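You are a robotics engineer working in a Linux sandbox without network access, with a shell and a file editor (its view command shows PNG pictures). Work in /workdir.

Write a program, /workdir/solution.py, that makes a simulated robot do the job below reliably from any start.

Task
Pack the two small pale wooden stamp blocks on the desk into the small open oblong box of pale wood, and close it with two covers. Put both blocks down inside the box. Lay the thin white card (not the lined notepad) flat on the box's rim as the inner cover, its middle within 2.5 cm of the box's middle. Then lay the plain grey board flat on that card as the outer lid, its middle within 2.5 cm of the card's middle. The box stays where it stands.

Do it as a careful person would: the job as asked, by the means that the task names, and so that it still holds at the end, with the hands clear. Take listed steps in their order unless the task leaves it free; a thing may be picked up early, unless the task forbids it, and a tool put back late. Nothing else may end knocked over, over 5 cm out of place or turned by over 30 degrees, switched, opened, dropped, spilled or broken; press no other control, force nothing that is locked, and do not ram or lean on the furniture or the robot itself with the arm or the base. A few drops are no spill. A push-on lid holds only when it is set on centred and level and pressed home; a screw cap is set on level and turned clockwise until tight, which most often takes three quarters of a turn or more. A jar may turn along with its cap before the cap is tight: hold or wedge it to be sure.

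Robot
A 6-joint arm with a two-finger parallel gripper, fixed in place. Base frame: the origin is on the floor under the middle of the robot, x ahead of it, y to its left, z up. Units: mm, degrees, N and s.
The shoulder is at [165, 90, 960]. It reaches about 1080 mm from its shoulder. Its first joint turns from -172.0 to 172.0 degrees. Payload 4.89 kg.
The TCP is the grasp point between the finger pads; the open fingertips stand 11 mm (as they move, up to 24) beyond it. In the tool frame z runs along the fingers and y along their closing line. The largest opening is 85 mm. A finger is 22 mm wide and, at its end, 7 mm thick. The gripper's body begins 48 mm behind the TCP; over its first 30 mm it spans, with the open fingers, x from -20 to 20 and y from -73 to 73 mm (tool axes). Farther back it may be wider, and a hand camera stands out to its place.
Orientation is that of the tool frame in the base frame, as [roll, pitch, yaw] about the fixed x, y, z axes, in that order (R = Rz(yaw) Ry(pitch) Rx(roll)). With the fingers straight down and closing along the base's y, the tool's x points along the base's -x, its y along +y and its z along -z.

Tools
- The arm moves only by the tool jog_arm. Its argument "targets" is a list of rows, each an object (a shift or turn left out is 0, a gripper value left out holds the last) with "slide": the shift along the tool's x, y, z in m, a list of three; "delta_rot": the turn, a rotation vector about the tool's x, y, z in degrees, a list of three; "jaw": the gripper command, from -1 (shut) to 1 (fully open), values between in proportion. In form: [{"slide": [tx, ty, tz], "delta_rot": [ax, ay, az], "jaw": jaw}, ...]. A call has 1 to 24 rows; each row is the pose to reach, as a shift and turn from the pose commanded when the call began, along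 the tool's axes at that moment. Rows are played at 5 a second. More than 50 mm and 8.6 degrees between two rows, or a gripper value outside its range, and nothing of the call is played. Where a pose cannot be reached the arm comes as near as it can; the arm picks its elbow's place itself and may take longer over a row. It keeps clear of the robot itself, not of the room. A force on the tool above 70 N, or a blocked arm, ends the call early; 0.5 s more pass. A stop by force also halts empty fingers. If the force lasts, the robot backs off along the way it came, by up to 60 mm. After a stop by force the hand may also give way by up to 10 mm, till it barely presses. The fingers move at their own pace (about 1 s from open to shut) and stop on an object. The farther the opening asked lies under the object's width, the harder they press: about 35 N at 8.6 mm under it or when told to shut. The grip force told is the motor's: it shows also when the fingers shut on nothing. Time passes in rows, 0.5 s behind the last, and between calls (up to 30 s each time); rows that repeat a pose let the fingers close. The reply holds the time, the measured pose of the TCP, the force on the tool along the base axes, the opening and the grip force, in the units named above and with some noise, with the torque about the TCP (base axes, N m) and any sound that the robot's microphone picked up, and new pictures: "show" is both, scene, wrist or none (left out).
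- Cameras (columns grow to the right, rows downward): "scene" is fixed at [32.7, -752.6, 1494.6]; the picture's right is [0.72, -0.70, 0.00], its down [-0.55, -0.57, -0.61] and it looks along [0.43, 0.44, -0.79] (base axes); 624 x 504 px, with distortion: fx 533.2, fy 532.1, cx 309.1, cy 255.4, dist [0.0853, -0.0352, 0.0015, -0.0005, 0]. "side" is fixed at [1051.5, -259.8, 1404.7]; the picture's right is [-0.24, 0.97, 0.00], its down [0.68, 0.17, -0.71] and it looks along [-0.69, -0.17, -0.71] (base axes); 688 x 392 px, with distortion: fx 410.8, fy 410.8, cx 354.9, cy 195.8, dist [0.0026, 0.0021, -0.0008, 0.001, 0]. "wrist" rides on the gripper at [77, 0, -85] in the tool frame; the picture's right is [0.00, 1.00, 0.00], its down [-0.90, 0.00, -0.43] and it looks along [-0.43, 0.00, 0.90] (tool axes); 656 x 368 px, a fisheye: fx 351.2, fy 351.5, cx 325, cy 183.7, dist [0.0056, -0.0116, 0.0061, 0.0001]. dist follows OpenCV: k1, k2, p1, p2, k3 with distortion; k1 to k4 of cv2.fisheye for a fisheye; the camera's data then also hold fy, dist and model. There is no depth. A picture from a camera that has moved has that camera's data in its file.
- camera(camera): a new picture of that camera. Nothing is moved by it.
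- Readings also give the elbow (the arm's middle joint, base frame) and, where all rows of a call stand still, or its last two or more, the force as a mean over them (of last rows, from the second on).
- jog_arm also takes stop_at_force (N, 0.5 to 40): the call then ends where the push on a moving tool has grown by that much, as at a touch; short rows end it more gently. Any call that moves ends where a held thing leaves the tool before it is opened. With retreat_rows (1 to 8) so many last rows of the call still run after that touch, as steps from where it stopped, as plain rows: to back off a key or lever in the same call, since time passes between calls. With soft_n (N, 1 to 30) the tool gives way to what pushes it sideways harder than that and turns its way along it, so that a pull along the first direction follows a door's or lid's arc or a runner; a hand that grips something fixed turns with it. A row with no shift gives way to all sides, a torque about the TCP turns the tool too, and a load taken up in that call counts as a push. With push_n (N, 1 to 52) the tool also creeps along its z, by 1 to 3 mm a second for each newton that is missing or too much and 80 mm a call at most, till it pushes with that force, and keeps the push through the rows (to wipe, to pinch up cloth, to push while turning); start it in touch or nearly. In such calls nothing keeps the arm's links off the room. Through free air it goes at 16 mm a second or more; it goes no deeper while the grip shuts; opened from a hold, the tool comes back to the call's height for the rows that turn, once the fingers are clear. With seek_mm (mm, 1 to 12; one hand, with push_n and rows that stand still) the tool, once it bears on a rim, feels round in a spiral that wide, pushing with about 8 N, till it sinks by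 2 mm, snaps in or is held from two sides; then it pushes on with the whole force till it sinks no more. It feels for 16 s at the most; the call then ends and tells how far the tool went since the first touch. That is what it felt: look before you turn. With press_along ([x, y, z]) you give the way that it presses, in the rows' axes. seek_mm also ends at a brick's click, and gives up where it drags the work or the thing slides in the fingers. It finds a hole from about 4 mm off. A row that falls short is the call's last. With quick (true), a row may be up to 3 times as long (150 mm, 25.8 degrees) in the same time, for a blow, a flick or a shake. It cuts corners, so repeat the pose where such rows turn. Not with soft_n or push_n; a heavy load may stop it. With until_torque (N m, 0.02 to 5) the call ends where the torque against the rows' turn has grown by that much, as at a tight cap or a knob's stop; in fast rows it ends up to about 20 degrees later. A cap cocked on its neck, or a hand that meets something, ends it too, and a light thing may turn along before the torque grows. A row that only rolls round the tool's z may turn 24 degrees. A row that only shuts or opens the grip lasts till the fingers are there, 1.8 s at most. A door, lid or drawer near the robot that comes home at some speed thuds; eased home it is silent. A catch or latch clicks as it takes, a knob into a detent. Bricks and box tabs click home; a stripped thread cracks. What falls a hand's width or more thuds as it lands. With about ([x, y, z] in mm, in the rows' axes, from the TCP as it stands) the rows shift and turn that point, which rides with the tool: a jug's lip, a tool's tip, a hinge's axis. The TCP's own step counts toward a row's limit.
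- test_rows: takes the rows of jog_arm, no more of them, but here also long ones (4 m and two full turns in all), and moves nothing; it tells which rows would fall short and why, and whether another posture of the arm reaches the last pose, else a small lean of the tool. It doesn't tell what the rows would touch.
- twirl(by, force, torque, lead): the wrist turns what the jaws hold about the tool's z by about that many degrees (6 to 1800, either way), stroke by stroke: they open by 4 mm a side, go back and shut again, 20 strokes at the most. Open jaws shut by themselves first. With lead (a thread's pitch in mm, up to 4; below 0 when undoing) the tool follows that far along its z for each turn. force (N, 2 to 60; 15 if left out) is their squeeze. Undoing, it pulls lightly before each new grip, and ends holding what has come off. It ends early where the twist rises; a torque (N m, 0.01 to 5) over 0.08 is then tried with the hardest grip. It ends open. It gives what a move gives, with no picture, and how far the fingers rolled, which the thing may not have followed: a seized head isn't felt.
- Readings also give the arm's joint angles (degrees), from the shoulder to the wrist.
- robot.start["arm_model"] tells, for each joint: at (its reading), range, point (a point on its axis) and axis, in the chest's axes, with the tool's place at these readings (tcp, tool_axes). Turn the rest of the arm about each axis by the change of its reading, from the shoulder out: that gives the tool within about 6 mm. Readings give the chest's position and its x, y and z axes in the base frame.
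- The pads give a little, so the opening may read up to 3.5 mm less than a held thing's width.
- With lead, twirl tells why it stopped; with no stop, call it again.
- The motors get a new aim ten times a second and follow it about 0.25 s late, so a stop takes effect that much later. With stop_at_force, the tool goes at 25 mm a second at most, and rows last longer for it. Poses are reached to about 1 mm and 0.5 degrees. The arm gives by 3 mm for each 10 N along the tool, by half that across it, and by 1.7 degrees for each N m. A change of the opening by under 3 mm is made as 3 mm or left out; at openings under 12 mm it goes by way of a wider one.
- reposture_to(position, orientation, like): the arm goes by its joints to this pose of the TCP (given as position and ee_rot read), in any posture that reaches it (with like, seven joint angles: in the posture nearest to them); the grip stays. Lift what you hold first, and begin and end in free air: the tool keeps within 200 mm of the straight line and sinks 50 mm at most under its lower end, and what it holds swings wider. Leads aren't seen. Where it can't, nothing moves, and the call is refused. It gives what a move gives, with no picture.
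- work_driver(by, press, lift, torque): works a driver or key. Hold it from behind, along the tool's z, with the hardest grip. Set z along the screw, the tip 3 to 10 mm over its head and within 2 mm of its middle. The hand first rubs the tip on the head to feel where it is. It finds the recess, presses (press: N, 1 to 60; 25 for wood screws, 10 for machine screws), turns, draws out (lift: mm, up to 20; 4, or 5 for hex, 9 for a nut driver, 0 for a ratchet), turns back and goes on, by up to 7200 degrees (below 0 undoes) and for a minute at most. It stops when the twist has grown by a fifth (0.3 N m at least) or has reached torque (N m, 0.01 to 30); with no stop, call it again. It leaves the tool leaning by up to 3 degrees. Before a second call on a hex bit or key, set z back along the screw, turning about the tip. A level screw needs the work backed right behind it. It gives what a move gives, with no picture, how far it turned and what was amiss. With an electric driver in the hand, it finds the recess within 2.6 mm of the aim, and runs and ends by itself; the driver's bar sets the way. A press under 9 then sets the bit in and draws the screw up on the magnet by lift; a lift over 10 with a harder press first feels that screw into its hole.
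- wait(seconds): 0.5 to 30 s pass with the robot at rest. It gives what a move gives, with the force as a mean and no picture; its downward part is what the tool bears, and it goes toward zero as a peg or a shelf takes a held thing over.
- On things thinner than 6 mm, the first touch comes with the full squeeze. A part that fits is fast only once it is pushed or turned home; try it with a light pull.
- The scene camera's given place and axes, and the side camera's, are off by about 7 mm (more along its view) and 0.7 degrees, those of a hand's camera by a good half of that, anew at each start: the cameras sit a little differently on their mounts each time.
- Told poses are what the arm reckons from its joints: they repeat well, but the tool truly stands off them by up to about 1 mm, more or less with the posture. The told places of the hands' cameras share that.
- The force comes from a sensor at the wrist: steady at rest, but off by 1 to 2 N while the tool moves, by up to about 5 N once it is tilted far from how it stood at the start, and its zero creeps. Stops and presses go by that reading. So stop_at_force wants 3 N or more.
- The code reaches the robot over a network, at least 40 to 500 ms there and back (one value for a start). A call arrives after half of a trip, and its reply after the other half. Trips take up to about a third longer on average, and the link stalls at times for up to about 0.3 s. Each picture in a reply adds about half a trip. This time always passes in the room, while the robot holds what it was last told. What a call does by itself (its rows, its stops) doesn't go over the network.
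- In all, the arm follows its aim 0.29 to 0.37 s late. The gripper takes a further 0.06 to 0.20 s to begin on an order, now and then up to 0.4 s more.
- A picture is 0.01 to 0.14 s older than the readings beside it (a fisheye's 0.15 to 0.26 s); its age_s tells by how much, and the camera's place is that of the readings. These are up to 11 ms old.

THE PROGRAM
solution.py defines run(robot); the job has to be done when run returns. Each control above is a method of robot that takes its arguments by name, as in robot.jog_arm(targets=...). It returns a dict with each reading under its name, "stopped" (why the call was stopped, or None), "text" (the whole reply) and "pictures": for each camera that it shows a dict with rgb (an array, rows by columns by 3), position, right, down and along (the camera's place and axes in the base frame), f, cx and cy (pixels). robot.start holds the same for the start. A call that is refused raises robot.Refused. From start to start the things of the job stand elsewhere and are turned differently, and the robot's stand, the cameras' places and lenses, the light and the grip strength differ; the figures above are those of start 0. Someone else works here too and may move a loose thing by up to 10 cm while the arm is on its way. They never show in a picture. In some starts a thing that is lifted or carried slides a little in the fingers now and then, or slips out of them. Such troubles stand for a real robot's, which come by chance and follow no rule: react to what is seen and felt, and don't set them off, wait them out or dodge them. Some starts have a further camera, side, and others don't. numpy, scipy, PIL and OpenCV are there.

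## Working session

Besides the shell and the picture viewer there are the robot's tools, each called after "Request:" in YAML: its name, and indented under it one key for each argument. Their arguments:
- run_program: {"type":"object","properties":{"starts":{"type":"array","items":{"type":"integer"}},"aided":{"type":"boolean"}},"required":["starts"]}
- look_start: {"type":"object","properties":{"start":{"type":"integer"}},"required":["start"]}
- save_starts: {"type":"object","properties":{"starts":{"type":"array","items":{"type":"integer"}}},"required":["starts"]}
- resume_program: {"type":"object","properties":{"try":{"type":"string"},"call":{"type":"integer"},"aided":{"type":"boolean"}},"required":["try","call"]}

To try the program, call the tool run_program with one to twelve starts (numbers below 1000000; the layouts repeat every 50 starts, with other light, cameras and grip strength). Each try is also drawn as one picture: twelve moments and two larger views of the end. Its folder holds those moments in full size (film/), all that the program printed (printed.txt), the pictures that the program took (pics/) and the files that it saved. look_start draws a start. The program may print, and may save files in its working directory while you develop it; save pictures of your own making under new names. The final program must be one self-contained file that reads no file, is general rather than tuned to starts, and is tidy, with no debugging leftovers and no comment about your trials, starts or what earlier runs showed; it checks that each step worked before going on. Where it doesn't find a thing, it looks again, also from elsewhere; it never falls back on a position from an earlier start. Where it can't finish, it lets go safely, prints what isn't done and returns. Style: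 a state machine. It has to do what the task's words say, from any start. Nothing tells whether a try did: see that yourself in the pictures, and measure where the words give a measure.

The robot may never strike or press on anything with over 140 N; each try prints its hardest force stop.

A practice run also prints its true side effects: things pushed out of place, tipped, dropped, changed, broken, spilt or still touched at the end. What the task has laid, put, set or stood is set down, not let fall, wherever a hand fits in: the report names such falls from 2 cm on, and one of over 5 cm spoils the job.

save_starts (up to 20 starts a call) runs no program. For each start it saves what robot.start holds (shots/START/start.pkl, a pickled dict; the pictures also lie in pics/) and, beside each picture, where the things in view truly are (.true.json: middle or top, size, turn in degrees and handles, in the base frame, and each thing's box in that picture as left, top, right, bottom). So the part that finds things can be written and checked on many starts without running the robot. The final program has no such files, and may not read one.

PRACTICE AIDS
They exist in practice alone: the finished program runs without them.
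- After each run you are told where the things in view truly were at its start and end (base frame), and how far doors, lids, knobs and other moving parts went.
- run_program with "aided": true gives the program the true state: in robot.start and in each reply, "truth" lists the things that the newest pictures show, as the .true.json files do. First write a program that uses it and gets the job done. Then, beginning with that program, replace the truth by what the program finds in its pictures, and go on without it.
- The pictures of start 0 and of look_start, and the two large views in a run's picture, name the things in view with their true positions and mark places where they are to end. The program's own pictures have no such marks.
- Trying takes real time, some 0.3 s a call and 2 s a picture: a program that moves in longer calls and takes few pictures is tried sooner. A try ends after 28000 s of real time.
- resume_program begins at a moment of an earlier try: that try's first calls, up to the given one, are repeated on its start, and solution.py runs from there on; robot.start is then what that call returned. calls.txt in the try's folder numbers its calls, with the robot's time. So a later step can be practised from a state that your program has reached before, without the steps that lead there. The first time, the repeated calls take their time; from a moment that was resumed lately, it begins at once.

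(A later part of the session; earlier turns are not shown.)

```bash
cd /workdir; cat src/d_scene.py src/f_arm.py
```

```text
class Scene:
    """What is known of the desk and of the things of the job."""

    def __init__(self):
        self.desk = Desk()
        self.mount = np.zeros(6)    # the hand camera's true seat
        self.box = None
        self.lying, self.laid = {}, {}      # the covers on the desk and on the box, by shape
        self.loose, self.packed = [], []    # the stamps on the desk and in the box
        self.phantoms = []          # where a stamp was sought from close by in vain

    def things(self, *but):
        known = [self.box, *self.lying.values(), *self.laid.values(), *self.loose, *self.packed]
        return [thing for thing in known if thing is not None and thing not in but]

    def support(self, shape):
        return self.laid[CARD] if shape is BOARD else self.box

    def prepare(self, views):
        for view in views:
            view.seat(self.mount)
            view.lay_flat(self.desk)
        return views

    def read_edge(self, views):
        edge = find_edge(views, self.desk.z)
        if edge is None:
            raise Trouble("the desk's front edge is not to be seen")
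        self.desk.edge_y, self.desk.yaw = edge

    def read_desk(self, views):
        """Find the camera's seat, the desk's edge and the tall things from the overview."""
        desk = self.desk
        self.read_edge(self.prepare(views)[:2])
        large = self.pick_out(self.prepare(views[:1]), [BOX, CARD, BOARD])
        self.mount, large = calibrate(views, desk, list(large.values()), self.mount)
        self.read_edge(self.prepare(views))
        shade = find_lamp_part(views, desk.area((250, 950), (100, 500), 8), SHADE_RADIUS, desk.z + SHADE_RIM)
        if shade is None:
            raise Trouble("the lamp is not to be seen")
        desk.shade = shade
        around = shade + grid(span(130, 8), span(130, 8))
        foot = find_lamp_part(self.prepare(views), around, FOOT_RADIUS, desk.z + FOOT_HEIGHT / 2)
        desk.foot = shade if foot is None else foot
        desk.sorter_x = find_sorter(views, desk, large)

    def pick_out(self, views, shapes, screens=()):
        """Large things anywhere on the desk, by shape; the best match is taken first."""
        spots, found = self.desk.area((-100, 950), (0, 330), 6), {}
        matches = [search(views, self.desk, shape, spots, self.desk.z, screens) for shape in shapes]
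        for match in sorted(filter(None, matches), key=lambda thing: -thing.score):
            if any(match.gap_to(other) < 70 for other in found.values()):
                match = search(views, self.desk, match.shape, spots, self.desk.z, [*screens, *found.values()])
            if match:
                found[match.shape] = match
        return found

    def seek_stamp(self, views, spots, screens):
        """The best match of a stamp on the desk or, failing a sure one, on a cover that lies there."""
        matches = [search_stamp(views, self.desk, spots, self.desk.z, screens)]
        if not matches[0] or matches[0].score < SURE_MATCH:
            for cover in self.lying.values():
                near = spots[cover.distance(np.insert(spots, 2, cover.top, 1)) < 20]
                rough = search_stamp(views, self.desk, near, cover.top, screens)
                matches.append(rough and search_stamp(views, self.desk, around(rough, 20.0), cover.top, screens))
        return best_of(matches)

    def read_stamps(self, views, screens):
        """The likeliest places of the stamps that are not in the box yet; the one farther from the lamp first."""
        spots, found = self.desk.area((self.desk.sorter_x + 15, 950), (0, 560), 5), []
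        for _ in range(2 - len(self.packed)):
            matches = (self.seek_stamp(views, spots, [*screens, *found, *more]) for more in (self.phantoms, []))
            found += islice(filter(None, matches), 1)
            for stamp in found:
                spots = spots[np.linalg.norm(spots - stamp.xy, axis=1) > STAMP.width]
        return sorted(found, key=lambda stamp: (stamp.score < GOOD_MATCH, -np.linalg.norm(stamp.xy - self.desk.shade)))

    def seek_top_cover(self, views, spots):
        """The best match of the bare card on the box or of the board on the card."""
        matches, card = [search(views, self.desk, CARD, spots, self.box.top)], self.laid.get(CARD)
        if card:    # its ends stand out under the board, and in a bright light they look just like it
            ends = [replace(card.at(card.point(along)), shape=replace(CARD, length=24.0)) for along in (-62, 62)]
            matches += [search(views, self.desk, BOARD, spots, card.top, screens) for screens in ([], ends)]
        return best_of(matches)

    def read_things(self, views):
        """Find afresh what lies on the desk and on the box."""
        laid = self.read_laid(views) if len(self.packed) == 2 else {}
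        wanted = [shape for shape in (CARD, BOARD) if shape not in laid] + [BOX] * (not laid)
        found = self.pick_out(views, wanted, [self.box, *laid.values()] if laid else [])
        found = {shape: sharpen(views, self.desk, thing) for shape, thing in found.items()}
        if not laid:
            if BOX not in found or found[BOX].score < FAIR_MATCH:
                raise Trouble("the box is not to be seen")
            self.box = found.pop(BOX)
        self.lying, self.laid = found, laid
        self.loose = self.read_stamps(views, [self.box])

    def read_laid(self, views):
        """The covers that lie on the box; the board hides most of the card."""
        top = self.seek_top_cover(views, around(self.box, 70.0))
        if not top or top.score < GOOD_MATCH:
            return {}
        return {CARD: top} if top.shape is CARD else {CARD: self.laid[CARD], BOARD: top}

    def read_packed(self, views):
        """The stamps that show in the box."""
        self.packed = [stamp for stamp in find_packed(views[0], self.box) if stamp.score > 0.6]
        return self.packed

    def screens(self, thing):
        """What may hide a thing, or be taken for it."""
        return [other for other in self.things(thing, *self.packed) if other.top > thing.top - 1 or other in self.loose]

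    def confirm(self, view, thing):
        """Whether a close view, which shows only a part of a thing, has it still in its place."""
        poses = [thing.x, thing.y, thing.yaw] + grid(span(4, 2), span(4, 2), span(2, 1))
        sight = self.prepare([view])[0].free(self.screens(thing))
        return rate([view], [sight], self.desk, thing.shape, poses, thing.foot, 3.5, True).max() > GOOD_MATCH

    def recognise(self, views, thing):
        """Find a known thing again, near its last place, and note where it is now."""
        screens, spots = self.screens(thing), around(thing, 110.0)
        if thing in self.loose:
            match = self.seek_stamp(views, spots, screens)
        elif thing in self.laid.values():
            match = self.seek_top_cover(views, spots)
        else:
            match = search(views, self.desk, thing.shape, spots, thing.foot, screens, thing.yaw)
        if not match or match.score < FAIR_MATCH or match.shape.name != thing.shape.name:
            return None
        match = sharpen(views, self.desk, match, screens)
        self.update(thing, match)
        return match

    def update(self, old, new):
        if self.box is old:
            self.box = new
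        self.loose = [new if stamp is old else stamp for stamp in self.loose]
        for covers in (self.lying, self.laid):
            if covers.get(old.shape) is old:
                covers[old.shape] = new

    def set_height(self, z):
        for thing in self.things():
            self.update(thing, replace(thing, foot=thing.foot + z - self.desk.z))
        self.desk.z = z

    def recalibrate(self, views):
        things = self.things()
        self.mount, fitted = calibrate(self.prepare(views), self.desk, things, self.mount)
        for old, new in zip(things, fitted):
            self.update(old, new)


# ---------------------------------------------------------------- moving

ROWS = 23       # poses in one call; the last one is repeated to let the arm settle


class Arm:
    """Moves the TCP through poses that are given in the base frame."""

    def __init__(self, robot):
        self.robot = robot
        self.read(robot.start)

    def read(self, reply):
        self.pose = Pose(np.array(reply["position"], float),
                         Rotation.from_euler("xyz", reply["ee_rot"], degrees=True).as_matrix())
        self.opening = float(np.clip(reply["grip_width"], 0.0, JAW_OPEN))
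        self.flipped = reply["joint angles"][5] < 0
        return reply["stopped"]

    def play(self, poses, opening=None, **options):
        """Go through the poses and tell why the arm stopped early, if it did."""
        jaw = {} if opening is None else {"jaw": float(2 * opening / JAW_OPEN - 1)}
        for first in range(0, len(poses), ROWS):
            part = poses[first:first + ROWS]
            ways = [self.pose.way_to(pose) for pose in part + part[-1:]]
            rows = [{"slide": (shift / 1000).tolist(), "delta_rot": spin.tolist(), **jaw} for shift, spin in ways]
            stopped = self.read(self.robot.jog_arm(targets=rows, **options))
            if stopped:
                return stopped
            shift, spin = self.pose.way_to(part[-1])
            if np.linalg.norm(shift) > 10 or np.linalg.norm(spin) > 4:
                raise Trouble("the arm fell short of a pose")
        return None

    def follow(self, poses, opening=None, **options):
        stopped = self.play(poses, opening, **options)
        if stopped:
            raise Trouble(f"the arm was stopped: {stopped}")

    def move(self, goal, step=20.0, opening=None):
        self.follow(self.pose.line_to(goal, step), opening)

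    def feel(self, goal, step, force=4.0):
        """Go straight on until the hand touches something; tell how far short of the goal it is."""
        self.play(self.pose.line_to(goal, step), stop_at_force=force)
        return float(np.linalg.norm(goal.place - self.pose.place))

    def slide(self, shift, force):
        """Go level while pressing down."""
        way = [self.pose] * 3 + self.pose.line_to(self.pose.shifted(shift), 6.0)
        for first in range(0, len(way), ROWS):
            level = [pose.shifted((self.pose.place[2] - pose.place[2]) * UP) for pose in way[first:first + ROWS]]
            self.follow(level, push_n=force, press_along=(-UP @ self.pose.axes).tolist())

    def grip(self, opening):
        self.play([self.pose], opening)

    def holds(self, width):
        """Shut the jaws, and tell whether they stop on something that wide."""
        self.grip(0.0)
        return max(width - 4.0, 0.4 * width) <= self.opening + 0.01 <= width + 2.5

    def reposture(self, goal, flipped):
        joints = np.insert(posture(goal, flipped)[0], 2, 0.0)
        orientation = Rotation.from_matrix(goal.axes).as_euler("xyz", degrees=True).tolist()
        self.read(self.robot.reposture_to(position=goal.place.tolist(), orientation=orientation, like=joints.tolist()))
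        if self.flipped != flipped:
            raise Trouble("the wrist did not turn over")

    def view(self, load=None):
        picture = self.robot.camera(camera="wrist")["pictures"]["wrist"]
        return View(picture, hand_outlines(self.pose, self.opening) + ([] if load is None else [self.pose.world(load)]))
```

```bash
cd /workdir; cat src/e_plan.py
```

```text
# ---------------------------------------------------------------- planning

MARGIN = 3.0            # the least gap that a plan may leave to anything
LEANS = (0, 8, -8, 14, -14, 20, -20, 25, -25, 30, -30, 35, 39, 43, 46, 49, 52)
APPROACH = 65.0         # how far before its work the hand lines up
CARRY_DEPTH = 110.0     # how far behind the desk's edge a stamp is carried
RELEASE = 5.0           # by how much the jaws open to let a stamp go
SLOT = STAMP.width + RELEASE + 2 * FINGER_THICK + 8.0    # the length of box needed to set a stamp down
TAKE_OPENING = 30.0
OVERHANG, BITE = 26.0, 15.0     # how far a cover is slid over the edge, and how much of it is gripped
SWINGS = (0, 7, -7, 14, -14)    # of the level hand from square to the cover's edge
LONGEST_SLIDE = 150.0           # a cover is looked at again after that far


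@dataclass(frozen=True)
class Hold:
    """A thing as it lay when the hand took it, the hand's pose then, and the width between the pads."""
    thing: Thing
    pose: Pose
    width: float

    def load(self):
        return self.pose.local(self.thing.lattice(5))

    def pose_for(self, goal):
        """The hand's pose that puts the thing in the place of goal."""
        middle = self.thing.point()
        return self.pose.turned(middle, UP, goal.yaw - self.thing.yaw).shifted(goal.point() - middle)

    def tumbled(self):
        """The hold on a tipped stamp after a quarter turn that brings its rubber nearer to the desk."""
        old = self.thing
        new = replace(old, shape=STAMP_ON_SIDE if old.shape is STAMP_ON_BACK else STAMP,
                      yaw=old.yaw + (90 if old.shape is STAMP_ON_END else 0))
        pose = self.pose.turned(old.point(height=old.shape.height / 2), heading(old.yaw), -90)
        return Hold(new, pose.shifted((new.top - old.top) / 2 * UP), self.width)


def fingertips_at(point, axes, opening):
    """The pose that brings the middle of the fingertips' lowest edge to a point."""
    pads = np.vstack([finger_spheres(opening, side)[0][:, :3] for side in (-1, 1)]) @ axes.T
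    return Pose(point - pads[pads[:, 2] < pads[:, 2].min() + 0.1].mean(0), axes)


@dataclass(frozen=True)
class Pinch:
    """A way to take a stamp from above."""
    quarter: int            # over which of its four sides the camera stands
    lean: float
    shift: float = 0.0      # of the fingers from its middle toward that side, as a share of the way
    skew: float = 0.0       # by how much the closing jaws turn the stamp
    play: float = 16.0      # by how much the jaws stand wider than needed
    tumble: bool = False    # whether the hand swings over with the stamp, to right it

    def sizes(self, stamp):
        """The stamp's extent toward the camera and between the jaws."""
        return (stamp.shape.length, stamp.shape.width)[::-1 if self.quarter % 2 else 1]

    def opening(self, stamp):
        skew = np.radians(abs(self.skew))
        return (self.sizes(stamp)[1] + 2 * FINGER_HALF * np.sin(skew)) / np.cos(skew) + self.play

    def hold(self, stamp):
        (length, width), aim = self.sizes(stamp), stamp.yaw + 90 * self.quarter
        axes = hand_down(aim + self.skew, self.lean)
        if self.tumble:
            tips = stamp.point(height=stamp.shape.height / 2) - 1.5 * axes[:, 2]
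        else:
            height = 8.0 + FINGER_HALF * abs(axes[2, 0])
            beyond = (STAMP.height - height) * np.tan(np.radians(self.lean))
            tips = stamp.point(height=height) + (self.shift * length / 2 - beyond) * heading(aim)
        return Hold(moved(stamp, [0, 0, self.skew]), Pose(tips - fingertip(width) * axes[:, 2], axes), width)

    def has_room(self, stamp, obstacles):
        pose = self.hold(stamp).pose
        return Room(obstacles, self.opening(stamp)).allows(MARGIN, pose, pose.back(APPROACH))

    def carried(self, hold):
        return hold.tumbled() if self.tumble else hold


PINCHES = [Pinch(quarter, lean, shift, skew, play) for quarter, lean, shift, (skew, play)
           in product(range(4), LEANS, (0.0, 0.6, 0.85), ((0, 16), (0, 9), (13, 8), (-13, 8), (27, 8), (-27, 8)))
           if (shift < 0.8 or lean > 30) and (abs(skew) < 20 or quarter % 2 == 0)]
TUMBLES = [Pinch(quarter, lean, tumble=True) for quarter, lean in ((3, 45), (1, -45), (3, 36), (1, -54))]


def roll_cost(pose):
    """Small for poses in which the wrist is not turned far."""
    found = posture(pose, False)
    return abs(found[0][5]) / 20 if found else np.inf


def looking_opening(flipped):
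    """Open fingers hide least, but a level hand gets about better with them half shut."""
    return TAKE_OPENING if flipped else JAW_OPEN


def viewpoints(scene, thing, distance, flipped):
    """Poses from which the hand camera has a thing in sight, the best first."""
    room = Room([scene.desk], looking_opening(flipped), flipped=flipped)
    target = thing.point(height=thing.shape.height)
    if flipped:
        hands = [hand_level(scene.desk.yaw + aim, pitch) for aim, pitch in product((-90, -70, -50), (35, 50, 65, 80))]
    else:
        hands = [hand_down(scene.desk.yaw + aim, lean) for aim, lean in product(range(0, 360, 45), (0, 12, 24, 36))]
    ranked = []
    for axes, angle, farther in product(hands, (13.0, 24.0), (0.0, 70.0)):
        sight = axes @ turn([0, -1, 0], angle) @ UP
        pose = Pose(target - (distance + farther) * sight - axes @ CAMERA, axes)
        if room.clearance(pose) > 15:
            corners = thing.lattice(3, grow=10.0) + 5 * UP
            rays = corners + np.linspace(0.1, 1, 12)[:, None, None] * (pose.world(CAMERA) - corners)
            hidden = (scene.desk.distance(rays).min(0) < 0).mean()
            slant = np.degrees(np.arccos(-sight[2]))
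            ranked.append((slant + 150 * hidden + farther / 3 + (0 if flipped else roll_cost(pose)), pose))
    return [pose for _, pose in sorted(ranked, key=lambda entry: entry[0])]


def free_spots(scene, near, but=()):
    """Places on the open desk, well away from everything, the nearest first."""
    desk = scene.desk
    spots = np.array([desk.point(x, depth) for x, depth in grid(np.arange(280, 620, 20), np.arange(70, 230, 20))])
    room = np.min([thing.distance(spots) for thing in scene.things(*but)] + [desk.distance(spots + 150 * UP) - 40], 0)
    cost = np.linalg.norm(spots[:, :2] - near, axis=1) + 10 * np.maximum(75 - room, 0)
    return spots[np.argsort(cost)[:40]]


def free_stretch(box, stamp):
    """The longer of the two stretches that a stamp leaves free along the box: (stamp's end, wall's end)."""
    along = box.local(stamp.point())[0]
    side = 1.0 if along > 0 else -1.0
    return along - side * stamp.reach(heading(box.yaw)), -side * (BOX.length / 2 - BOX_WALL)


@dataclass(frozen=True, eq=False)
class Berth:
    """Where a stamp is let go, where the hand comes down for that, and how far it is tilted up there."""
    spot: np.ndarray
    entry: np.ndarray
    tilt: float = 0.0

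    def poses(self, hold, goal):
        """The hand's poses above the entry, down at the entry, and with the stamp in its place."""
        low = hold.pose_for(goal.at(self.entry))
        return low.turned(self.entry, heading(goal.yaw), self.tilt).shifted(APPROACH * UP), low, hold.pose_for(goal)


def slots(scene, tilts):
    """The berths in the box, the lowest first.

    The first stamp goes toward the lamp, which leaves the hand the freer end.
    """
    box = scene.box
    if scene.packed:
        face, wall = free_stretch(box, scene.packed[0])
        alongs = [((face + wall) / 2 + shift,) * 2 for shift in (0.0, -3.0 * np.sign(wall))]
    else:
        side = np.copysign(1.0, (scene.desk.shade - box.xy) @ heading(box.yaw)[:2])
        alongs = [(6 * side, 6 * side), (6 * side, -20 * side)]
    return [Berth(*(box.point(along, 0, BOX_FLOOR + height) for along in pair), tilt)
            for pair, height, tilt in product(alongs, (0, 3, 6), tilts)]


def plan_set_down(scene, hold, berths):
    """(goal, berth) for the held stamp at the first of the berths that the hand gets to, or None.

    A stamp that is still tipped goes where it can be righted.
    """
    for berth in berths:
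        if berth.spot[2] > scene.desk.z + 1:
            others, yaws = [Pit(scene.box), *scene.packed], (90, -90)
        else:
            others, yaws = [thing for thing in scene.things() if thing.gap_to(hold.thing) > 0], (90, -90, 0, 180)
        room = Room([scene.desk, *others], hold.width + RELEASE)
        goals = [hold.thing.at(berth.spot, scene.box.yaw + yaw) for yaw in yaws]
        for goal in sorted(goals[:2], key=lambda place: roll_cost(hold.pose_for(place))) + goals[2:]:
            above, low, pose = berth.poses(hold, goal)
            if (room.allows(MARGIN, pose, pose.shifted(20 * UP))
                    and all(room.allows(MARGIN, low.shifted(height * UP), above) for height in (0, 20))
                    and (goal.shape is STAMP or sum(pinch.has_room(goal, room.obstacles) for pinch in TUMBLES) > 1)):
                return goal, berth
    return None


def plan_stamp(scene, stamp, start, failed):
    """(pinch, goal, berth) for a stamp: into the box if one pinch serves at both ends, else to a free spot.

    A tipped stamp is righted first.  A pinch whose fingers come down where those of
    two failed holds did is the last choice.
    """
    upright, tilted = slots(scene, [0]), slots(scene, [18, -18])
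    aside, choices = [Berth(spot, spot) for spot in free_spots(scene, stamp.xy, [stamp])], []
    for pinch in PINCHES if stamp.shape is STAMP else PINCHES + TUMBLES:
        hold = pinch.hold(stamp)
        failures = sum(old.thing.gap_to(stamp) < 10 and old.width == hold.width for old in failed) // 2
        cost = abs(pinch.lean) + roll_cost(hold.pose) + 45 * pinch.shift + 3 * abs(pinch.skew) - pinch.play
        choices.append((failures, not pinch.tumble, cost, pinch, aside))
        if stamp.shape is STAMP and hold.width == STAMP.width and not pinch.skew:
            choices += [(failures, False, cost, pinch, upright), (failures, False, cost + 100, pinch, tilted)]
    for *_, pinch, berths in sorted(choices, key=lambda choice: choice[:3]):
        if pinch.has_room(stamp, [scene.desk, *scene.things(stamp)]):
            hold, room = pinch.hold(stamp), Room([scene.desk, *scene.things()], pinch.opening(stamp))
            set_down = plan_set_down(scene, pinch.carried(hold), berths)
            if set_down and room.route(start, hold.pose.back(APPROACH), scene.desk.inward, 40.0):
                return pinch, *set_down
    raise Trouble("the hand cannot get at a stamp")


def plan_lift(scene, hold):
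    """The corners of the way up with a stamp; from near the desk's edge it leads inward where there is room."""
    desk, room = scene.desk, Room([scene.desk, *scene.things()], hold.width, hold.load())
    free, lifted = hold.pose.back(15.0), hold.pose.back(APPROACH)
    short = CARRY_DEPTH - desk.depth(lifted.place)
    ends = (lifted.shifted(way * desk.inward) for way in np.arange(short, 0.0, -20.0))
    return [free, next((end for end in ends if room.allows(6.0, free, end)), lifted)]


def plan_shove(scene):
    """The poses between which the shut fingers push the packed stamp to the box's end."""
    box, stamp = scene.box, scene.packed[0]
    face, wall = free_stretch(box, stamp)
    side, room = -np.sign(wall), Room([scene.desk, Pit(box)], 0.0)
    extent = STAMP.width if abs(wrap(stamp.yaw - box.yaw, 180)) > 45 else STAMP.length
    last = BOX.length / 2 - BOX_WALL - 3.5 - extent - FINGER_THICK
    for tilt, height, lean, aim, gap in product((0, -9 * side), (8.0, 12.0), LEANS, (90, -90), (7.0, 4.5)):
        axes = hand_down(box.yaw + aim, lean)
        centred = (FINGER_HALF * np.sign(lean) * axes[0:2, 0] @ heading(box.yaw + aim)[:2]
                   - 20 * np.tan(np.radians(lean))) * heading(box.yaw + aim)
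        spots = (box.point(along, 0, BOX_FLOOR + height) + centred
                 for along in (face - side * (FINGER_THICK + gap), side * last))
        start, end = (fingertips_at(spot, axes, 0.0).turned(spot, heading(box.yaw + 90), tilt) for spot in spots)
        if room.clearance(end) > MARGIN and room.allows(MARGIN, start, start.shifted(APPROACH * UP)):
            return start, end
    raise Trouble("the fingers cannot get into the box")


def edge_hold(desk, cover, swing):
    """A level hold on a cover from the robot's side, swung by some angle from square to its edge."""
    askew = wrap(cover.yaw - desk.yaw, 90)
    aim = desk.yaw - 90 + (askew if abs(askew) < 15 else 0) + swing
    way, thickness = heading(aim), cover.shape.height
    place = cover.point(height=thickness / 2) - (cover.radius(way) - BITE + fingertip(thickness)) * way
    return Hold(cover, Pose(place, hand_level(aim)), thickness)


def plan_take(scene, cover, others, spare=0.0, swings=SWINGS):
    """A hold by which a level hand gets round the cover's overhang and can lift it; or None."""
    room = Room([scene.desk, *others], TAKE_OPENING, flipped=True)
    above = np.vstack([cover.lattice(9) + height * UP for height in (0, 25, 50)])
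    if all(other.distance(above).min() > 2.0 + spare for other in others if other.top > cover.top + 5):
        for swing in swings:
            hold = edge_hold(scene.desk, cover, swing)
            if room.clearance(hold.pose, hold.pose.back(BITE + 20), hold.pose.shifted(90 * UP)) > 3.5 + spare:
                return hold
    return None


def plan_press(scene, cover, shift):
    """A hold by which two fingertips, well inside the cover's outline, slide it by shift; or None."""
    desk, half = scene.desk, np.array([cover.shape.length, cover.shape.width]) / 2
    for lean, opening, aside, aim in product(LEANS, (60.0, 30.0), (0.0, 25.0), (90, 0, 180, 270)):
        press = cover.point(height=cover.shape.height) + aside * heading(desk.yaw)
        pose = fingertips_at(press, hand_down(desk.yaw + aim, lean), opening)
        tips = pose.world(grid([-FINGER_HALF, FINGER_HALF], [-opening / 2 - 7, opening / 2 + 7], [fingertip(opening)]))
        if (np.abs(cover.local(tips)[:, :2]) < half - 15).all() and desk.depth(tips + shift).min() > 5:
            way = [pose.shifted(height * UP + part * shift) for height, part in grid((10, APPROACH), np.arange(6) / 5)]
            if Room([desk, *scene.things(cover)], opening).clearance(*way) > 8.0:
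                return Hold(cover, pose, opening)
    return None


def plan_slide(scene, cover):
    """(hold, shift) for the next straight stretch on a cover's way to a place where it can be taken."""
    desk, others = scene.desk, scene.things(cover)

    def gap(spot):
        rim = cover.at(spot).lattice(9)
        return min(desk.distance(rim + 30 * UP).min() - 10, *(other.distance(rim).min() for other in others))

    def station_cost(spot):
        """Squarer holds and smaller overhangs cost less; a spot that will not do costs infinitely much."""
        for swing in SWINGS if gap(spot) > 12 else ():
            if all(plan_take(scene, cover.at(spot + error * heading(desk.yaw)), others, 3.0, [swing])
                   for error in (-12, 12)):
                return 12 * abs(swing) - 3 * desk.depth(spot)
        return np.inf

    def is_free(way):
        return all(gap(spot) > least for one, two in zip(way, way[1:])
                   for spot in np.linspace(one, two, int(np.linalg.norm(two - one) / 12) + 2))

    def length(way):
        return np.linalg.norm(np.diff(way, axis=0), axis=1).sum() + 30 * len(way)

    depths = np.arange(cover.radius(desk.inward) - OVERHANG, 24.0, -6.5)
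    stations = [desk.point(x, depth) for x, depth in product((cover.x, *range(285, 800, 15)), depths)]
    corners = [[]] + [[desk.point(x, depth)] for x, depth in grid(np.arange(200, 700, 40), np.arange(90, 260, 30))]
    ways = [(cost, [cover.point(), *corner, station]) for station in stations
            if (cost := station_cost(station)) < np.inf for corner in corners]
    least = min(gap(cover.point()) - 1.5, 8.0)
    ways = (way for _, way in sorted(ways, key=lambda entry: entry[0] + length(entry[1]))[:900])
    for way in islice(filter(is_free, ways), 30):
        shift = way[1] - way[0]
        shift /= np.ceil(np.linalg.norm(shift) / LONGEST_SLIDE + 1e-6)
        hold = plan_press(scene, cover, shift)
        if hold:
            return hold, shift
    raise Trouble(f"there is no way to slide the {cover.shape.name} to the edge")


def pose_over_box(scene, hold, goal, pitch):
    """(pose, opening) that holds a cover just over its goal, tipped by pitch about its support's far edge; or None.

    At that opening the lower finger is free of the cover once it lies flat.
    """
    support, level = scene.support(goal.shape), hold.pose_for(goal).shifted(1.5 * UP)
    way = level.axes[:, 2]
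    far_edge = support.point(height=support.shape.height + 1.5) + support.reach(way) * way
    pose = level.turned(far_edge, np.cross(UP, way), pitch)
    raised = ((far_edge - goal.point()) @ way + goal.radius(way)) * np.sin(np.radians(pitch))
    opening = min(hold.width + 14 + 2 * raised, JAW_OPEN)
    obstacles = [scene.desk, *scene.things(hold.thing)]
    if (Room(obstacles, hold.width, flipped=True).clearance(pose, pose.shifted(30 * UP)) > MARGIN
            and Room([scene.desk], hold.width, hold.load(), True).clearance(pose) > MARGIN
            and Room(obstacles, opening, flipped=True).clearance(pose, pose.shifted(-40 * way)) > MARGIN):
        return pose, opening
    return None


def plan_lay(scene, hold):
    """(pose, opening, goal) to lay the held cover as square, level and central as the hand can.

    The card lies along the box and the board across it, a little toward the hand:
    that leaves the lower finger room beside what bears them.
    """
    cover, support = hold.thing, scene.support(hold.thing.shape)
    aim = bearing(hold.pose.axes[:, 2])
    spin = wrap(support.yaw + (90 if cover.shape is BOARD else 0) - cover.yaw, 180)
    for askew, pitch, short in sorted(product(span(88, 4), range(0, 28, 3), (5, 9, 13)),
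                                      key=lambda choice: abs(choice[0]) + choice[1] + 3 * choice[2]):
        middle = support.point(height=support.shape.height) - short * heading(aim + spin + askew)
        goal = cover.at(middle, cover.yaw + spin + askew)
        found = pose_over_box(scene, hold, goal, pitch)
        if found:
            return *found, goal
    raise Trouble(f"the hand cannot bring the {cover.shape.name} over the box")


def plan_retake(scene, cover):
    """(hold, pose, opening) to take a cover off the box again."""
    for swing, pitch in product(SWINGS, range(0, 16, 3)):
        hold = edge_hold(scene.desk, cover, swing)
        found = pose_over_box(scene, hold, cover, pitch)
        if found:
            return hold, *found
    raise Trouble(f"the {cover.shape.name} lies off the middle, where the hand cannot take it")
```

```bash
cd /workdir; cat src/g_job.py
```

```text
# ---------------------------------------------------------------- the job

# High above everything on the desk: (x, y, z, heading of the camera, lean).
OVERVIEW = ((380, -550, 1130, 90, -8), (300, -400, 1165, 90, 0), (560, -440, 1110, 40, -10), (480, -630, 1120, 180, 0))
LOOK_DISTANCE = {"stamp": 200.0, "box": 240.0, "card": 290.0, "board": 310.0}
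STEPS = ("first stamp in the box", "second stamp in the box", "card on the box", "board on the card")
WELL_CENTRED = 17.0
MOST_SHOVES = 4
MOST_VISITS = 10    # to one state, unless the job gets on meanwhile


class State(Enum):
    MAP_DESK = auto()
    SURVEY = auto()
    CHECK_BOX = auto()
    MAKE_ROOM = auto()
    TAKE_STAMP = auto()
    PUT_STAMP = auto()
    SLIDE_COVER = auto()
    TAKE_COVER = auto()
    LAY_COVER = auto()
    CHECK_COVER = auto()
    RETAKE_COVER = auto()
    RECOVER = auto()
    DONE = auto()


class Job:
    """The state machine: each state is the method of its name and returns the next state."""

    def __init__(self, robot):
        self.arm, self.scene = Arm(robot), Scene()
        self.visits = Counter()
        self.steps_done = self.most_done = 0
        self.mapped = False
        self.hold = None        # what the hand carries
        self.retreat = None     # the pose in free air from which the present piece of work began
        self.errand = None      # how the carried stamp was taken, and where it goes
        self.failed = []        # holds on stamps that came to nothing
        self.doubted = []       # things that did not show from close by

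    def run(self):
        state = State.MAP_DESK
        while state is not State.DONE and self.visits[state] < MOST_VISITS:
            self.visits[state] += 1
            try:
                state = getattr(self, state.name.lower())()
            except Exception as setback:    # a failed step, a refused call or a picture that makes no sense
                print(f"{state.name}: {setback}")
                state = State.RECOVER
        try:
            self.let_go()
            self.park()
        except Exception as setback:
            print(f"The hand could not be parked: {setback}")
        print("Done." if state is State.DONE else f"Not done: {', '.join(STEPS[self.steps_done:])}.")

    def note_progress(self, steps_done):
        self.steps_done = steps_done
        if steps_done > self.most_done:
            self.most_done = steps_done
            self.visits.clear()

    # -- getting about and looking

    def travel(self, goal, opening=None):
        """Go to a pose by a free way, and end with that opening; empty jaws change it only where they have room."""
        arm, scene, hold = self.arm, self.scene, self.hold
        self.retreat = None
        for width in [arm.opening] if hold else [opening, min(opening, TAKE_OPENING), arm.opening]:
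            room = Room([scene.desk, *scene.things()], width, hold and hold.load(), arm.flipped)
            has_room = width == arm.opening or room.clearance(arm.pose, leeway=MOST_LEEWAY) > MARGIN
            way = has_room and room.route(arm.pose, goal, scene.desk.inward, 25.0 if hold else 42.0)
            if way:
                break
        else:
            raise Trouble("there is no free way for the arm")
        if width < arm.opening - 5:
            arm.grip(width)
        arm.follow(way, None if hold else width)
        self.retreat = goal
        if not hold and width != opening:
            arm.grip(opening)

    def turn_wrist(self, flipped):
        """Change between the posture that points down and the one that holds things level."""
        if self.arm.flipped != flipped:
            hub = self.scene.desk.point(520, -130, 265)
            poses = {False: Pose(hub, hand_down(90)), True: Pose(hub, hand_level(-65))}
            self.travel(poses[not flipped], TAKE_OPENING)
            self.retreat = None
            self.arm.reposture(poses[flipped], flipped)

    def park(self):
        if self.scene.desk.known:
            self.turn_wrist(False)
            self.travel(Pose(self.scene.desk.point(450, -100, 280), hand_down(90)), JAW_OPEN)

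    def overview(self, attempt):
        """Pictures from high above; each further attempt takes them from other places."""
        arm, views, aside = self.arm, {}, 45.0 * min(attempt, 1) * heading(135 * attempt)
        poses = [Pose(aside + stop[:3], hand_down(*stop[3:])) for stop in OVERVIEW]
        if self.scene.desk.known:
            self.turn_wrist(False)
            self.travel(poses[1], JAW_OPEN)
        else:
            arm.move(arm.pose.shifted(max(poses[1].place[2] - arm.pose.place[2], 0) * UP), 40.0, JAW_OPEN)
            arm.move(Pose(poses[1].place, arm.pose.axes), 42.0)
        self.retreat = None
        for index in (1, 2, 0, 3):
            arm.follow(Room([], JAW_OPEN).swing(arm.pose, poses[index], 42.0))
            views[index] = arm.view()
        return [views[index] for index in sorted(views)]

    def look_at(self, thing, attempt=0, distance=None):
        poses = viewpoints(self.scene, thing, distance or LOOK_DISTANCE[thing.shape.name], self.arm.flipped)
        if not poses:
            raise Trouble(f"there is no place from which to see the {thing.shape.name}")
        self.travel(poses[3 * attempt % len(poses)], looking_opening(self.arm.flipped))
        return self.scene.prepare([self.arm.view()])

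    def locate(self, thing, first_attempt=0):
        """Where a thing is now; if one look does not show it, others from elsewhere follow.

        A stamp that is tipped, or shows far from the picture's middle, takes a second view.
        """
        scene = self.scene
        for attempt in range(first_attempt, first_attempt + 3):
            views = self.look_at(thing, attempt)
            found = scene.recognise(views, thing)
            if found in scene.loose and (found.shape is not STAMP or found.gap_to(thing) > 25):
                thing, found = found, scene.recognise(views + self.look_at(found, attempt + 1), found)
            if found:
                return found
        if thing in scene.loose:
            scene.phantoms.append(thing)
        raise Trouble(f"the {thing.shape.name} is not where it was")

    def still_there(self, thing):
        """Whether a last look from close by has a thing in its place, or a full look has already settled that doubt."""
        view = self.arm.view(self.hold and self.hold.load())
        if self.scene.confirm(view, thing) or any(old.gap_to(thing) < 5 for old in self.doubted):
            return True
        self.doubted.append(thing)
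        return False

    def feel_height(self, spot):
        arm, touch = self.arm, fingertips_at(spot, hand_down(90), 0.0)
        self.travel(touch.shifted(APPROACH * UP), 0.0)
        if arm.feel(touch.shifted(10 * UP), 5.0) < 3.0 and arm.feel(touch.shifted(-25 * UP), 1.5) < 1.5:
            raise Trouble("the fingers found no desk")
        height = arm.pose.place[2] - fingertip(0.0)
        arm.move(self.retreat)
        return height

    def let_go(self):
        """Put back what the hand still holds, and get clear."""
        arm, hold = self.arm, self.hold
        if hold and arm.holds(hold.width):
            arm.feel(arm.pose.shifted(15 * UP), 5.0, 15.0)
            self.travel(hold.pose.shifted(APPROACH * UP) if arm.flipped else hold.pose.back(APPROACH))
            arm.feel(hold.pose, 4.0)
            arm.grip(hold.width + 12.0)
            if arm.flipped:
                self.retreat = arm.pose.back(BITE + 20)
        self.hold = None
        retreat, self.retreat = self.retreat, None
        if retreat:
            arm.feel(retreat, 5.0, 15.0)

    # -- the states

    def map_desk(self):
        """Learn the desk, feel its height, and calibrate the camera from near by."""
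        views = self.overview(self.visits[State.MAP_DESK] - 1)
        scene = self.scene = Scene()
        scene.read_desk(views)
        scene.read_things(views)
        heights = []
        for x in (450.0, 300.0, 600.0):
            heights.append(self.feel_height(free_spots(scene, np.array([x, scene.desk.edge_y]))[0]))
            if min(heights) < DESK_HEIGHT + 2.0:    # anything higher may be a thing that lies there now
                break
        scene.set_height(min(heights))
        self.mapped = True
        for thing in (scene.box, *scene.loose):
            views += self.look_at(thing)
        scene.recalibrate(views)
        return State.CHECK_BOX

    def survey(self):
        """Look over the whole desk again, and each time from one more new side."""
        scene, visits = self.scene, self.visits[State.SURVEY]
        views = scene.prepare(self.overview(visits - 1)) + self.look_at(scene.box, visits, 330.0)
        scene.read_things(views)
        return State.CHECK_COVER if scene.laid else State.CHECK_BOX

    def check_box(self):
        scene = self.scene
        expected = len(scene.packed)
        for attempt in range(3):
            views = self.look_at(scene.box, attempt)
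            if scene.recognise(views, scene.box) and len(scene.read_packed(views)) >= expected:
                break
        else:
            raise Trouble("the box does not hold what it should")
        self.note_progress(len(scene.packed))
        if len(scene.packed) == 2:
            return State.SLIDE_COVER
        crowded = scene.packed and abs(np.subtract(*free_stretch(scene.box, scene.packed[0]))) < SLOT
        return State.MAKE_ROOM if crowded and self.visits[State.MAKE_ROOM] < MOST_SHOVES else State.TAKE_STAMP

    def make_room(self):
        arm = self.arm
        start, end = plan_shove(self.scene)
        self.travel(start.shifted(APPROACH * UP), 0.0)
        if arm.feel(start, 4.0) > 3.0:
            raise Trouble("the fingers met something on their way into the box")
        arm.feel(end, 2.5)
        arm.move(start, 10.0)
        arm.move(start.shifted(APPROACH * UP))
        return State.CHECK_BOX

    def take_stamp(self):
        arm, scene = self.arm, self.scene
        if not scene.loose:
            raise Trouble("a stamp is missing")
        stamp = self.locate(scene.loose[0], len(self.failed))
        self.errand = plan_stamp(scene, stamp, arm.pose, self.failed)
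        pinch = self.errand[0]
        hold, opening = pinch.hold(stamp), pinch.opening(stamp)
        self.travel(hold.pose.back(APPROACH), opening)
        if not self.still_there(stamp):
            return State.TAKE_STAMP
        self.failed.append(hold)
        arm.move(hold.pose.back(APPROACH - 15))
        if arm.feel(hold.pose, 4.0) > 5.0:
            raise Trouble("the fingers met something beside the stamp")
        if not arm.holds(hold.width):
            arm.grip(opening)
            raise Trouble("the fingers did not close on the stamp")
        self.failed.pop()
        self.hold = replace(hold, pose=arm.pose)
        scene.loose.remove(stamp)
        arm.follow(arm.pose.through(plan_lift(scene, hold), 10.0))
        return State.PUT_STAMP

    def put_stamp(self):
        """Lower the stamp till it stands; it may hang lower in the fingers than it was taken."""
        arm, scene, (pinch, goal, berth) = self.arm, self.scene, self.errand
        hold, inside = pinch.carried(self.hold), goal.foot > scene.desk.z + 1
        above, low, pose = berth.poses(hold, goal)
        self.travel(above)
        if inside and not self.still_there(scene.box):
            raise Trouble("the box does not show in its place")
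        if arm.feel(low.shifted(-2 * UP), 2.5, 3.0) > 19.0:
            raise Trouble("the stamp met something on its way down")
        sideways = pose.place - low.place
        if np.linalg.norm(sideways) > 1.0:
            arm.move(arm.pose.shifted(5 * UP))
            arm.feel(arm.pose.shifted(sideways), 3.0)
            arm.feel(arm.pose.shifted(-5 * UP), 1.5, 3.0)
        arm.grip(hold.width + RELEASE)
        self.hold = None
        (scene.packed if inside else scene.loose).insert(0, goal)
        arm.follow(arm.pose.through([pose.shifted(20 * UP), low.shifted(20 * UP), above], 7.0))
        return State.CHECK_BOX if inside else State.TAKE_STAMP

    def next_cover(self):
        shape = BOARD if CARD in self.scene.laid else CARD
        if shape not in self.scene.lying:
            raise Trouble(f"the {shape.name} is missing")
        return self.scene.lying[shape]

    def slide_cover(self):
        """Slide the next cover under two fingertips until it overhangs the desk's edge."""
        arm, scene = self.arm, self.scene
        self.turn_wrist(False)
        cover = self.locate(self.next_cover())
        if plan_take(scene, cover, scene.things(cover), 1.5):
            return State.TAKE_COVER
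        hold, shift = plan_slide(scene, cover)
        self.travel(hold.pose.shifted(APPROACH * UP), hold.width)
        arm.move(hold.pose.shifted(12 * UP))
        if not 2.0 < arm.feel(hold.pose.shifted(-6 * UP), 1.5) < 10.0:
            raise Trouble(f"the fingertips did not come down on the {cover.shape.name}")
        if self.still_there(cover):
            arm.slide(shift, 6.0)
            scene.update(cover, cover.at(cover.point() + shift))
        arm.move(arm.pose.shifted(APPROACH * UP))
        return State.SLIDE_COVER

    def clasp(self, hold, pose, opening):
        """Slip the fingers round a cover's overhang and shut them."""
        arm, name = self.arm, hold.thing.shape.name
        self.travel(pose.shifted(-(BITE + 20) * hold.pose.axes[:, 2]), opening)
        if arm.feel(pose, 4.0, 5.0) > 3.0:
            raise Trouble(f"the fingers met something at the {name}")
        if not arm.holds(hold.width):
            arm.grip(opening)
            raise Trouble(f"the fingers did not close on the {name}")
        self.hold, self.retreat = hold, None

    def take_cover(self):
        scene = self.scene
        self.turn_wrist(True)
        cover = self.locate(self.next_cover())
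        hold = plan_take(scene, cover, scene.things(cover))
        if not hold:
            return State.SLIDE_COVER
        self.clasp(hold, hold.pose.shifted(0.8 * UP), TAKE_OPENING)
        del scene.lying[cover.shape]
        self.arm.move(hold.pose.shifted(85 * UP), 10.0)
        return State.LAY_COVER

    def lay_cover(self):
        arm, scene = self.arm, self.scene
        pose, opening, goal = plan_lay(scene, self.hold)
        self.travel(pose.shifted(30 * UP))
        if arm.feel(pose, 2.5, 5.0) > 4.0:
            raise Trouble(f"the {goal.shape.name} met something on its way down")
        arm.grip(opening)
        self.hold, scene.laid[goal.shape] = None, goal
        self.retreat = arm.pose.shifted(-40 * heading(bearing(pose.axes[:, 2])))
        arm.move(self.retreat, 5.0)
        return State.CHECK_COVER

    def top_cover(self):
        return self.scene.laid.get(BOARD) or self.scene.laid[CARD]

    def check_cover(self):
        self.turn_wrist(False)
        cover = self.locate(self.top_cover())
        if cover.gap_to(self.scene.support(cover.shape)) > WELL_CENTRED:
            return State.RETAKE_COVER
        self.note_progress(2 + len(self.scene.laid))
        return State.DONE if cover.shape is BOARD else State.SLIDE_COVER

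    def retake_cover(self):
        cover = self.top_cover()
        hold, pose, opening = plan_retake(self.scene, cover)
        self.turn_wrist(True)
        self.clasp(hold, pose, opening)
        del self.scene.laid[cover.shape]
        self.arm.move(pose.shifted(30 * UP), 10.0)
        return State.LAY_COVER

    def recover(self):
        self.let_go()
        return State.SURVEY if self.mapped else State.MAP_DESK


def run(robot):
    Job(robot).run()
```

```bash
cd /workdir; export OMP_NUM_THREADS=1; cat dev/fk.py; cat dev/fake.py; timeout 500 python3 dev/fk.py 549,629 0.04 2>&1 | cut -c1-220 | tail -150
```

```text
# fk.py seed[,seed] [rate]: one fake run, verbose
import sys
exec(open('/workdir/dev/fake.py').read().split('if __na'+'me__')[0])
_travel=Job.travel
def travel(self,goal,opening=None):
    try: _travel(self,goal,opening)
    except Trouble as e:
        if str(e)!='injected' and len(W.setdefault('tr',[]))<2:
            a=self.arm; R=Room([self.scene.desk,*self.scene.things()],a.opening if self.hold else min(opening,30),self.hold and self.hold.load(),a.flipped)
            f=lambda p:'%s z%s x%s q%s c%.1f s%.1f'%(p.place.round(),p.axes[:,2].round(2),p.axes[:,0].round(2),posture(p,a.flipped) and posture(p,a.flipped)[0].round(),R.clearance(p,leeway=3),R.strain(*posture(p,a.flipped)).max() if posture(p,a.flipped) else 99)
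            W['tr'].append('   %s\n     from %s\n     to %s'%(W['state'],f(a.pose),f(goal))); W['stuck']=(R,a.pose,goal)
        raise
Job.travel=travel
_ps=plan_stamp
def plan_stamp(S,t,*a):
    r=_ps(S,t,*a); W.setdefault('ps',[]).append('%s(%.0f,%.0f,y%.0f) q%d l%d sk%d->(%.0f,%.0f,%.0f)'%(t.shape.height,t.x,t.y,t.yaw,r[0].quarter,r[0].lean,r[0].skew,r[1].x,r[1].y,r[1].foot)); return r
if __name__=='__main__':
  for seed in eval('['+sys.argv[1]+']'):
    r=one(seed); S=W['job'].scene; d=S.desk
    print(seed,r[1],*r[2],r[5][0][-70:]); print('  ',*W['seq'][:26]); print('   shade',d.shade.round(),'edge %.0f sorter %.0f'%(d.edge_y,d.sorter_x),*['%s(%.0f,%.0f,y%.0f)'%(t.shape.name,t.x,t.y,t.yaw) for t in S.things()])
    print('  ',*W.get('ps',[])[:4]); print(*W.get('tr',[]),sep='\n')
# fake.py 'range' [trouble rate]: the real state machine on a kinematic arm, perception = belief + noise
exec(open('/workdir/dev/pl.py').read().split('if __na'+'me__')[0])
import io,contextlib,traceback
from multiprocessing import Pool
RATE=float(sys.argv[2]) if len(sys.argv)>2 else 0.0
W={}
def jitter(t,mm,deg): r=W['r']; return moved(t,[r.normal(0,mm),r.normal(0,mm),r.normal(0,deg)])
def fits(S,n,t):
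    d=S.desk; P=n.lattice(9)
    if d.depth(P).min()<0 or P[:,0].min()<d.sorter_x+20 or P[:,0].max()>d.sorter_x+108+720: return False
    if np.linalg.norm(P[:,:2]-d.foot,axis=1).min()<80: return False
    return all(min(o.distance(P).min(),n.distance(o.lattice(9)).min())>10 for o in S.things(t))
def shove(S,t,lo,hi):
    r=W['r']
    for k in range(500):
        n=t.at(t.point()+r.uniform(lo,hi)*heading(r.uniform(0,360)),t.yaw+r.uniform(-5,5)*(t.shape is not BOX))
        if fits(S,n,t) and np.linalg.norm(n.xy-S.desk.shade)>{'stamp':60,'box':120}.get(n.shape.name,0): return n
    return t
class FakeArm(Arm):
    def __init__(s,robot): s.pose=Pose(np.array([438.5,-237.4,988.8]),hand_down(0)); s.opening=85.; s.flipped=False
    def land(s,p):
        r=W['r']; s.pose=Pose(p.place+r.normal(0,.5,3),p.axes@Rotation.from_rotvec(r.normal(0,.25,3),degrees=True).as_matrix())
    def play(s,poses,opening=None,**o):
        r=W['r']; job=W['job']; S=job.scene
        last=s.pose
        for p in poses:
            sh,sp=last.way_to(p); last=p
            if np.linalg.norm(sh)>50 or np.linalg.norm(sp)>8.6: W['notes'].append('LONGROW %s %.0f %.1f'%(W['state'],np.linalg.norm(sh),np.linalg.norm(sp)))
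            f=posture(p,s.flipped)
            if f is None: W['notes'].append('UNREACH '+W['state']); raise Trouble('fell short')
            st=Room([],min(s.opening,opening if opening is not None else 99),flipped=s.flipped).strain(*f).max()
            if job.mapped:
                ws=[s.opening]+([opening] if opening is not None and not job.hold and opening>0 else [])
                ws=ws if p is poses[0] or len(poses)<3 or opening is None or opening<s.opening else ws[-1:]
                lamp=replace(W['S'].desk,edge_y=-9999.)
                c=min(Room([lamp],w,job.hold and job.hold.load(),s.flipped).clearance(p,leeway=99) for w in ws)
                if c<-5: W['notes'].append('LAMP %s %.0f'%(W['state'],c))
            if st>1.5: W['notes'].append('STRAIN %s %.0f'%(W['state'],st))
        if opening is not None and not (job.hold and opening==0): s.opening=opening
        if len(poses)>2 and job.mapped and W['left']>0 and W['state'] not in('recover','') and r.random()<RATE:
            W['left']-=1; s.land(poses[r.integers(len(poses))]); h=job.hold; tag='stop'
            if h and h.thing.shape.name=='stamp' and r.random()<.6:
                n=replace(h.thing,x=s.pose.place[0],y=s.pose.place[1],foot=735.,yaw=r.uniform(0,360),shape=[STAMP,STAMP,STAMP_ON_SIDE,STAMP_ON_END,STAMP_ON_BACK][r.integers(5)])
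                m=shove(S,n,0,60); m=m if m is not n else shove(S,n,0,200); W['back'].append(m); W['empty']=True; tag='drop'
            elif h: W['back'].append(h.thing)
            W['notes'].append('%s@%s'%(tag,W['state'])); raise Trouble('injected')
        s.land(poses[-1])
    def feel(s,goal,step,force=4.0):
        if W['state']=='map_desk' and goal.place[2]-fingertip(0)<735: s.land(goal.shifted(25*UP)); return 25.
        if W['state']=='slide_cover': s.play(s.pose.line_to(goal.shifted(5*UP),step)); return 5.
        s.play(s.pose.line_to(goal,step)); return 0.5
    def holds(s,w):
        if W.pop('empty',False): s.opening=0.; return False
        s.opening=w; return True
    def reposture(s,goal,f): s.land(goal); s.flipped=f
    def view(s,load=None): return None
class FakeScene(Scene):
    def prepare(s,v): return v
    def read_desk(s,v):
        r=W['r']; T=W['S']; d=T.desk; s.box,s.lying,s.loose=T.box,T.lying,T.loose
        s.desk=Desk(edge_y=d.edge_y+r.normal(0,1.5),yaw=r.normal(0,.15),sorter_x=d.sorter_x+r.normal(0,3),shade=d.shade+r.normal(0,2.5,2),foot=d.foot+r.normal(0,3,2))
    def read_things(s,v):
        for t in W['back']:
            if t.shape.name=='stamp': s.loose.append(t)
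            elif t.foot<750: s.lying[t.shape]=t
            else: s.laid[t.shape]=t
        W['back']=[]; s.loose.sort(key=lambda t:-np.linalg.norm(t.xy-s.desk.shade))
    def recalibrate(s,v): pass
    def confirm(s,v,t): return True
    def read_packed(s,v):
        if W.pop('shoved',False):
            st=s.packed[0]; side=np.sign(s.box.local(st.point())[0]); s.packed=[st.at(s.box.point(39*side,0,5),s.box.yaw+90)]
        s.packed=[jitter(t,.7,0) for t in s.packed]; s.packed=[replace(t,yaw=s.box.yaw+90+W['r'].choice([0,0,5,-5])) for t in s.packed]; return s.packed
    def recognise(s,v,t):
        n=jitter(t,2.,.7) if t.shape in(CARD,BOARD) else jitter(t,.4,.2); s.update(t,n); return n
_Scene=Scene; Scene=FakeScene; Arm=FakeArm
def _state(name):
    old=getattr(Job,name)
    def new(self):
        W['state']=name; W['seq'].append(''.join(w[0] for w in name.split('_')).upper())
        try: res=old(self)
        except Exception as e:
            if str(e)!='injected':
                W['notes'].append('!%s:%s'%(name,str(e)[-34:]) if isinstance(e,Trouble) else 'BUG '+traceback.format_exc()[-400:])
                if self.hold and not W['back']: W['back'].append(self.hold.thing)
            raise
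        finally: W['state']=''
        if name=='make_room': W['shoved']=True
        return res
    setattr(Job,name,new)
for _s in State:
    if hasattr(Job,_s.name.lower()): _state(_s.name.lower())
def one(seed):
    t0=time.time(); W.clear(); W.update(r=np.random.default_rng(seed),notes=[],seq=[],back=[],left=3,state='')
    S=scene_of(seed%40)
    if seed>=40:
        for t in S.things(): S.update(t,shove(S,t,0,25 if t.shape is BOX else 60))
    W['S']=S; job=W['job']=Job(None); buf=io.StringIO()
    with contextlib.redirect_stdout(buf): job.run()
    L=buf.getvalue().strip().split('\n'); ok=L[-1]=='Done.' and not any('parked' in l for l in L)
    notes=['%s x%d'%kv if kv[1]>1 else kv[0] for kv in Counter(W['notes']).items()]
    return seed,ok,notes,len(W['seq']),time.time()-t0,L[-2:]
if __name__=='__main__':
    n=good=0
    with Pool(2) as P:
        for seed,ok,notes,k,t,L in P.imap(one,eval(sys.argv[1])):
            n+=1; good+=ok
            if not ok or any(x[0].isupper() or x[0]=='!' for x in notes): print(seed,'ok' if ok else 'FAIL',*notes,'| states',k,'%.0fs'%t,'' if ok else L[-1],flush=True)
    print(good,'of',n)
549 False stop@take_stamp x2 stop@put_stamp PUT_STAMP: injected
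   MD CB TS PS CB MR CB TS PS TS R S CB TS R S CB TS PS TS PS TS PS TS PS TS
   shade [ 688. -697.] edge -462 sorter -8 box(787,-558,y5) card(290,-523,y-3) board(168,-701,y93) stamp(500,-613,y95) stamp(748,-562,y90)
   23.0(275,-650,y100) q0 l0 sk0->(782,-558,740) 23.0(593,-672,y96) q1 l30 sk0->(500,-613,735) 23.0(499,-613,y95) q0 l-8 sk0->(805,-556,740) 23.0(499,-612,y95) q0 l-8 sk0->(807,-556,740)

629 True stop@map_desk stop@put_stamp LAMP recover -8 LAMP recover -11 LAMP recover -10 LAMP recover -6 stop@take_cover TAKE_COVER: injected
   MD R S CB TS PS CB MR CB TS PS R S CB TS PS CB SC SC TC R S CB SC TC LC
   shade [ 686. -696.] edge -461 sorter -8 box(789,-558,y5) card(791,-549,y6) board(794,-544,y95) stamp(810,-555,y95) stamp(754,-561,y90)
   23.0(299,-649,y102) q0 l-8 sk0->(782,-558,739) 23.0(586,-622,y103) q0 l14 sk0->(809,-556,739) 23.0(586,-622,y103) q0 l14 sk0->(809,-556,739)
```

```bash
cd /workdir; export OMP_NUM_THREADS=1; cp -r src /tmp/src_c9; timeout 500 python3 dev/fk.py 542 0.04 2>&1 | cut -c1-260 | tail -30
```

```text
542 False stop@check_box !put_stamp:there is no free way for the arm !survey:there is no free way for the arm x9 The hand could not be parked: there is no free way for the arm
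   MD CB TS PS CB MR CB R S CB TS PS R S R S R S R S R S R S R S
   shade [ 685. -598.] edge -361 sorter -8 box(561,-571,y5) card(543,-441,y-1) board(166,-486,y91) stamp(599,-567,y90)
   23.0(428,-439,y52) q0 l-25 sk0->(566,-570,743) 23.0(548,-816,y-124) q2 l20 sk0->(540,-572,743)
   put_stamp
     from [ 563. -794.  830.] z[-0.2  -0.29 -0.94] x[ 0.53  0.77 -0.35] q[-61.  75.  19. 103. 108.  62.] c5.7 s-1.0
     to [ 530. -569.  841.] z[ 0.32 -0.31 -0.89] x[ 0.02  0.95 -0.32] q[-64.  37. 100. 162.  81.  26.] c17.7 s-11.7
   survey
     from [ 562. -794.  831.] z[-0.19 -0.28 -0.94] x[ 0.53  0.78 -0.34] q[-61.  75.  19. 104. 108.  61.] c6.4 s-1.1
     to [ 268. -368. 1165.] z[ 0.  0. -1.] x[0. 1. 0.] q[-79. -12.  98.  85.  90.  11.] c216.9 s-12.1
```

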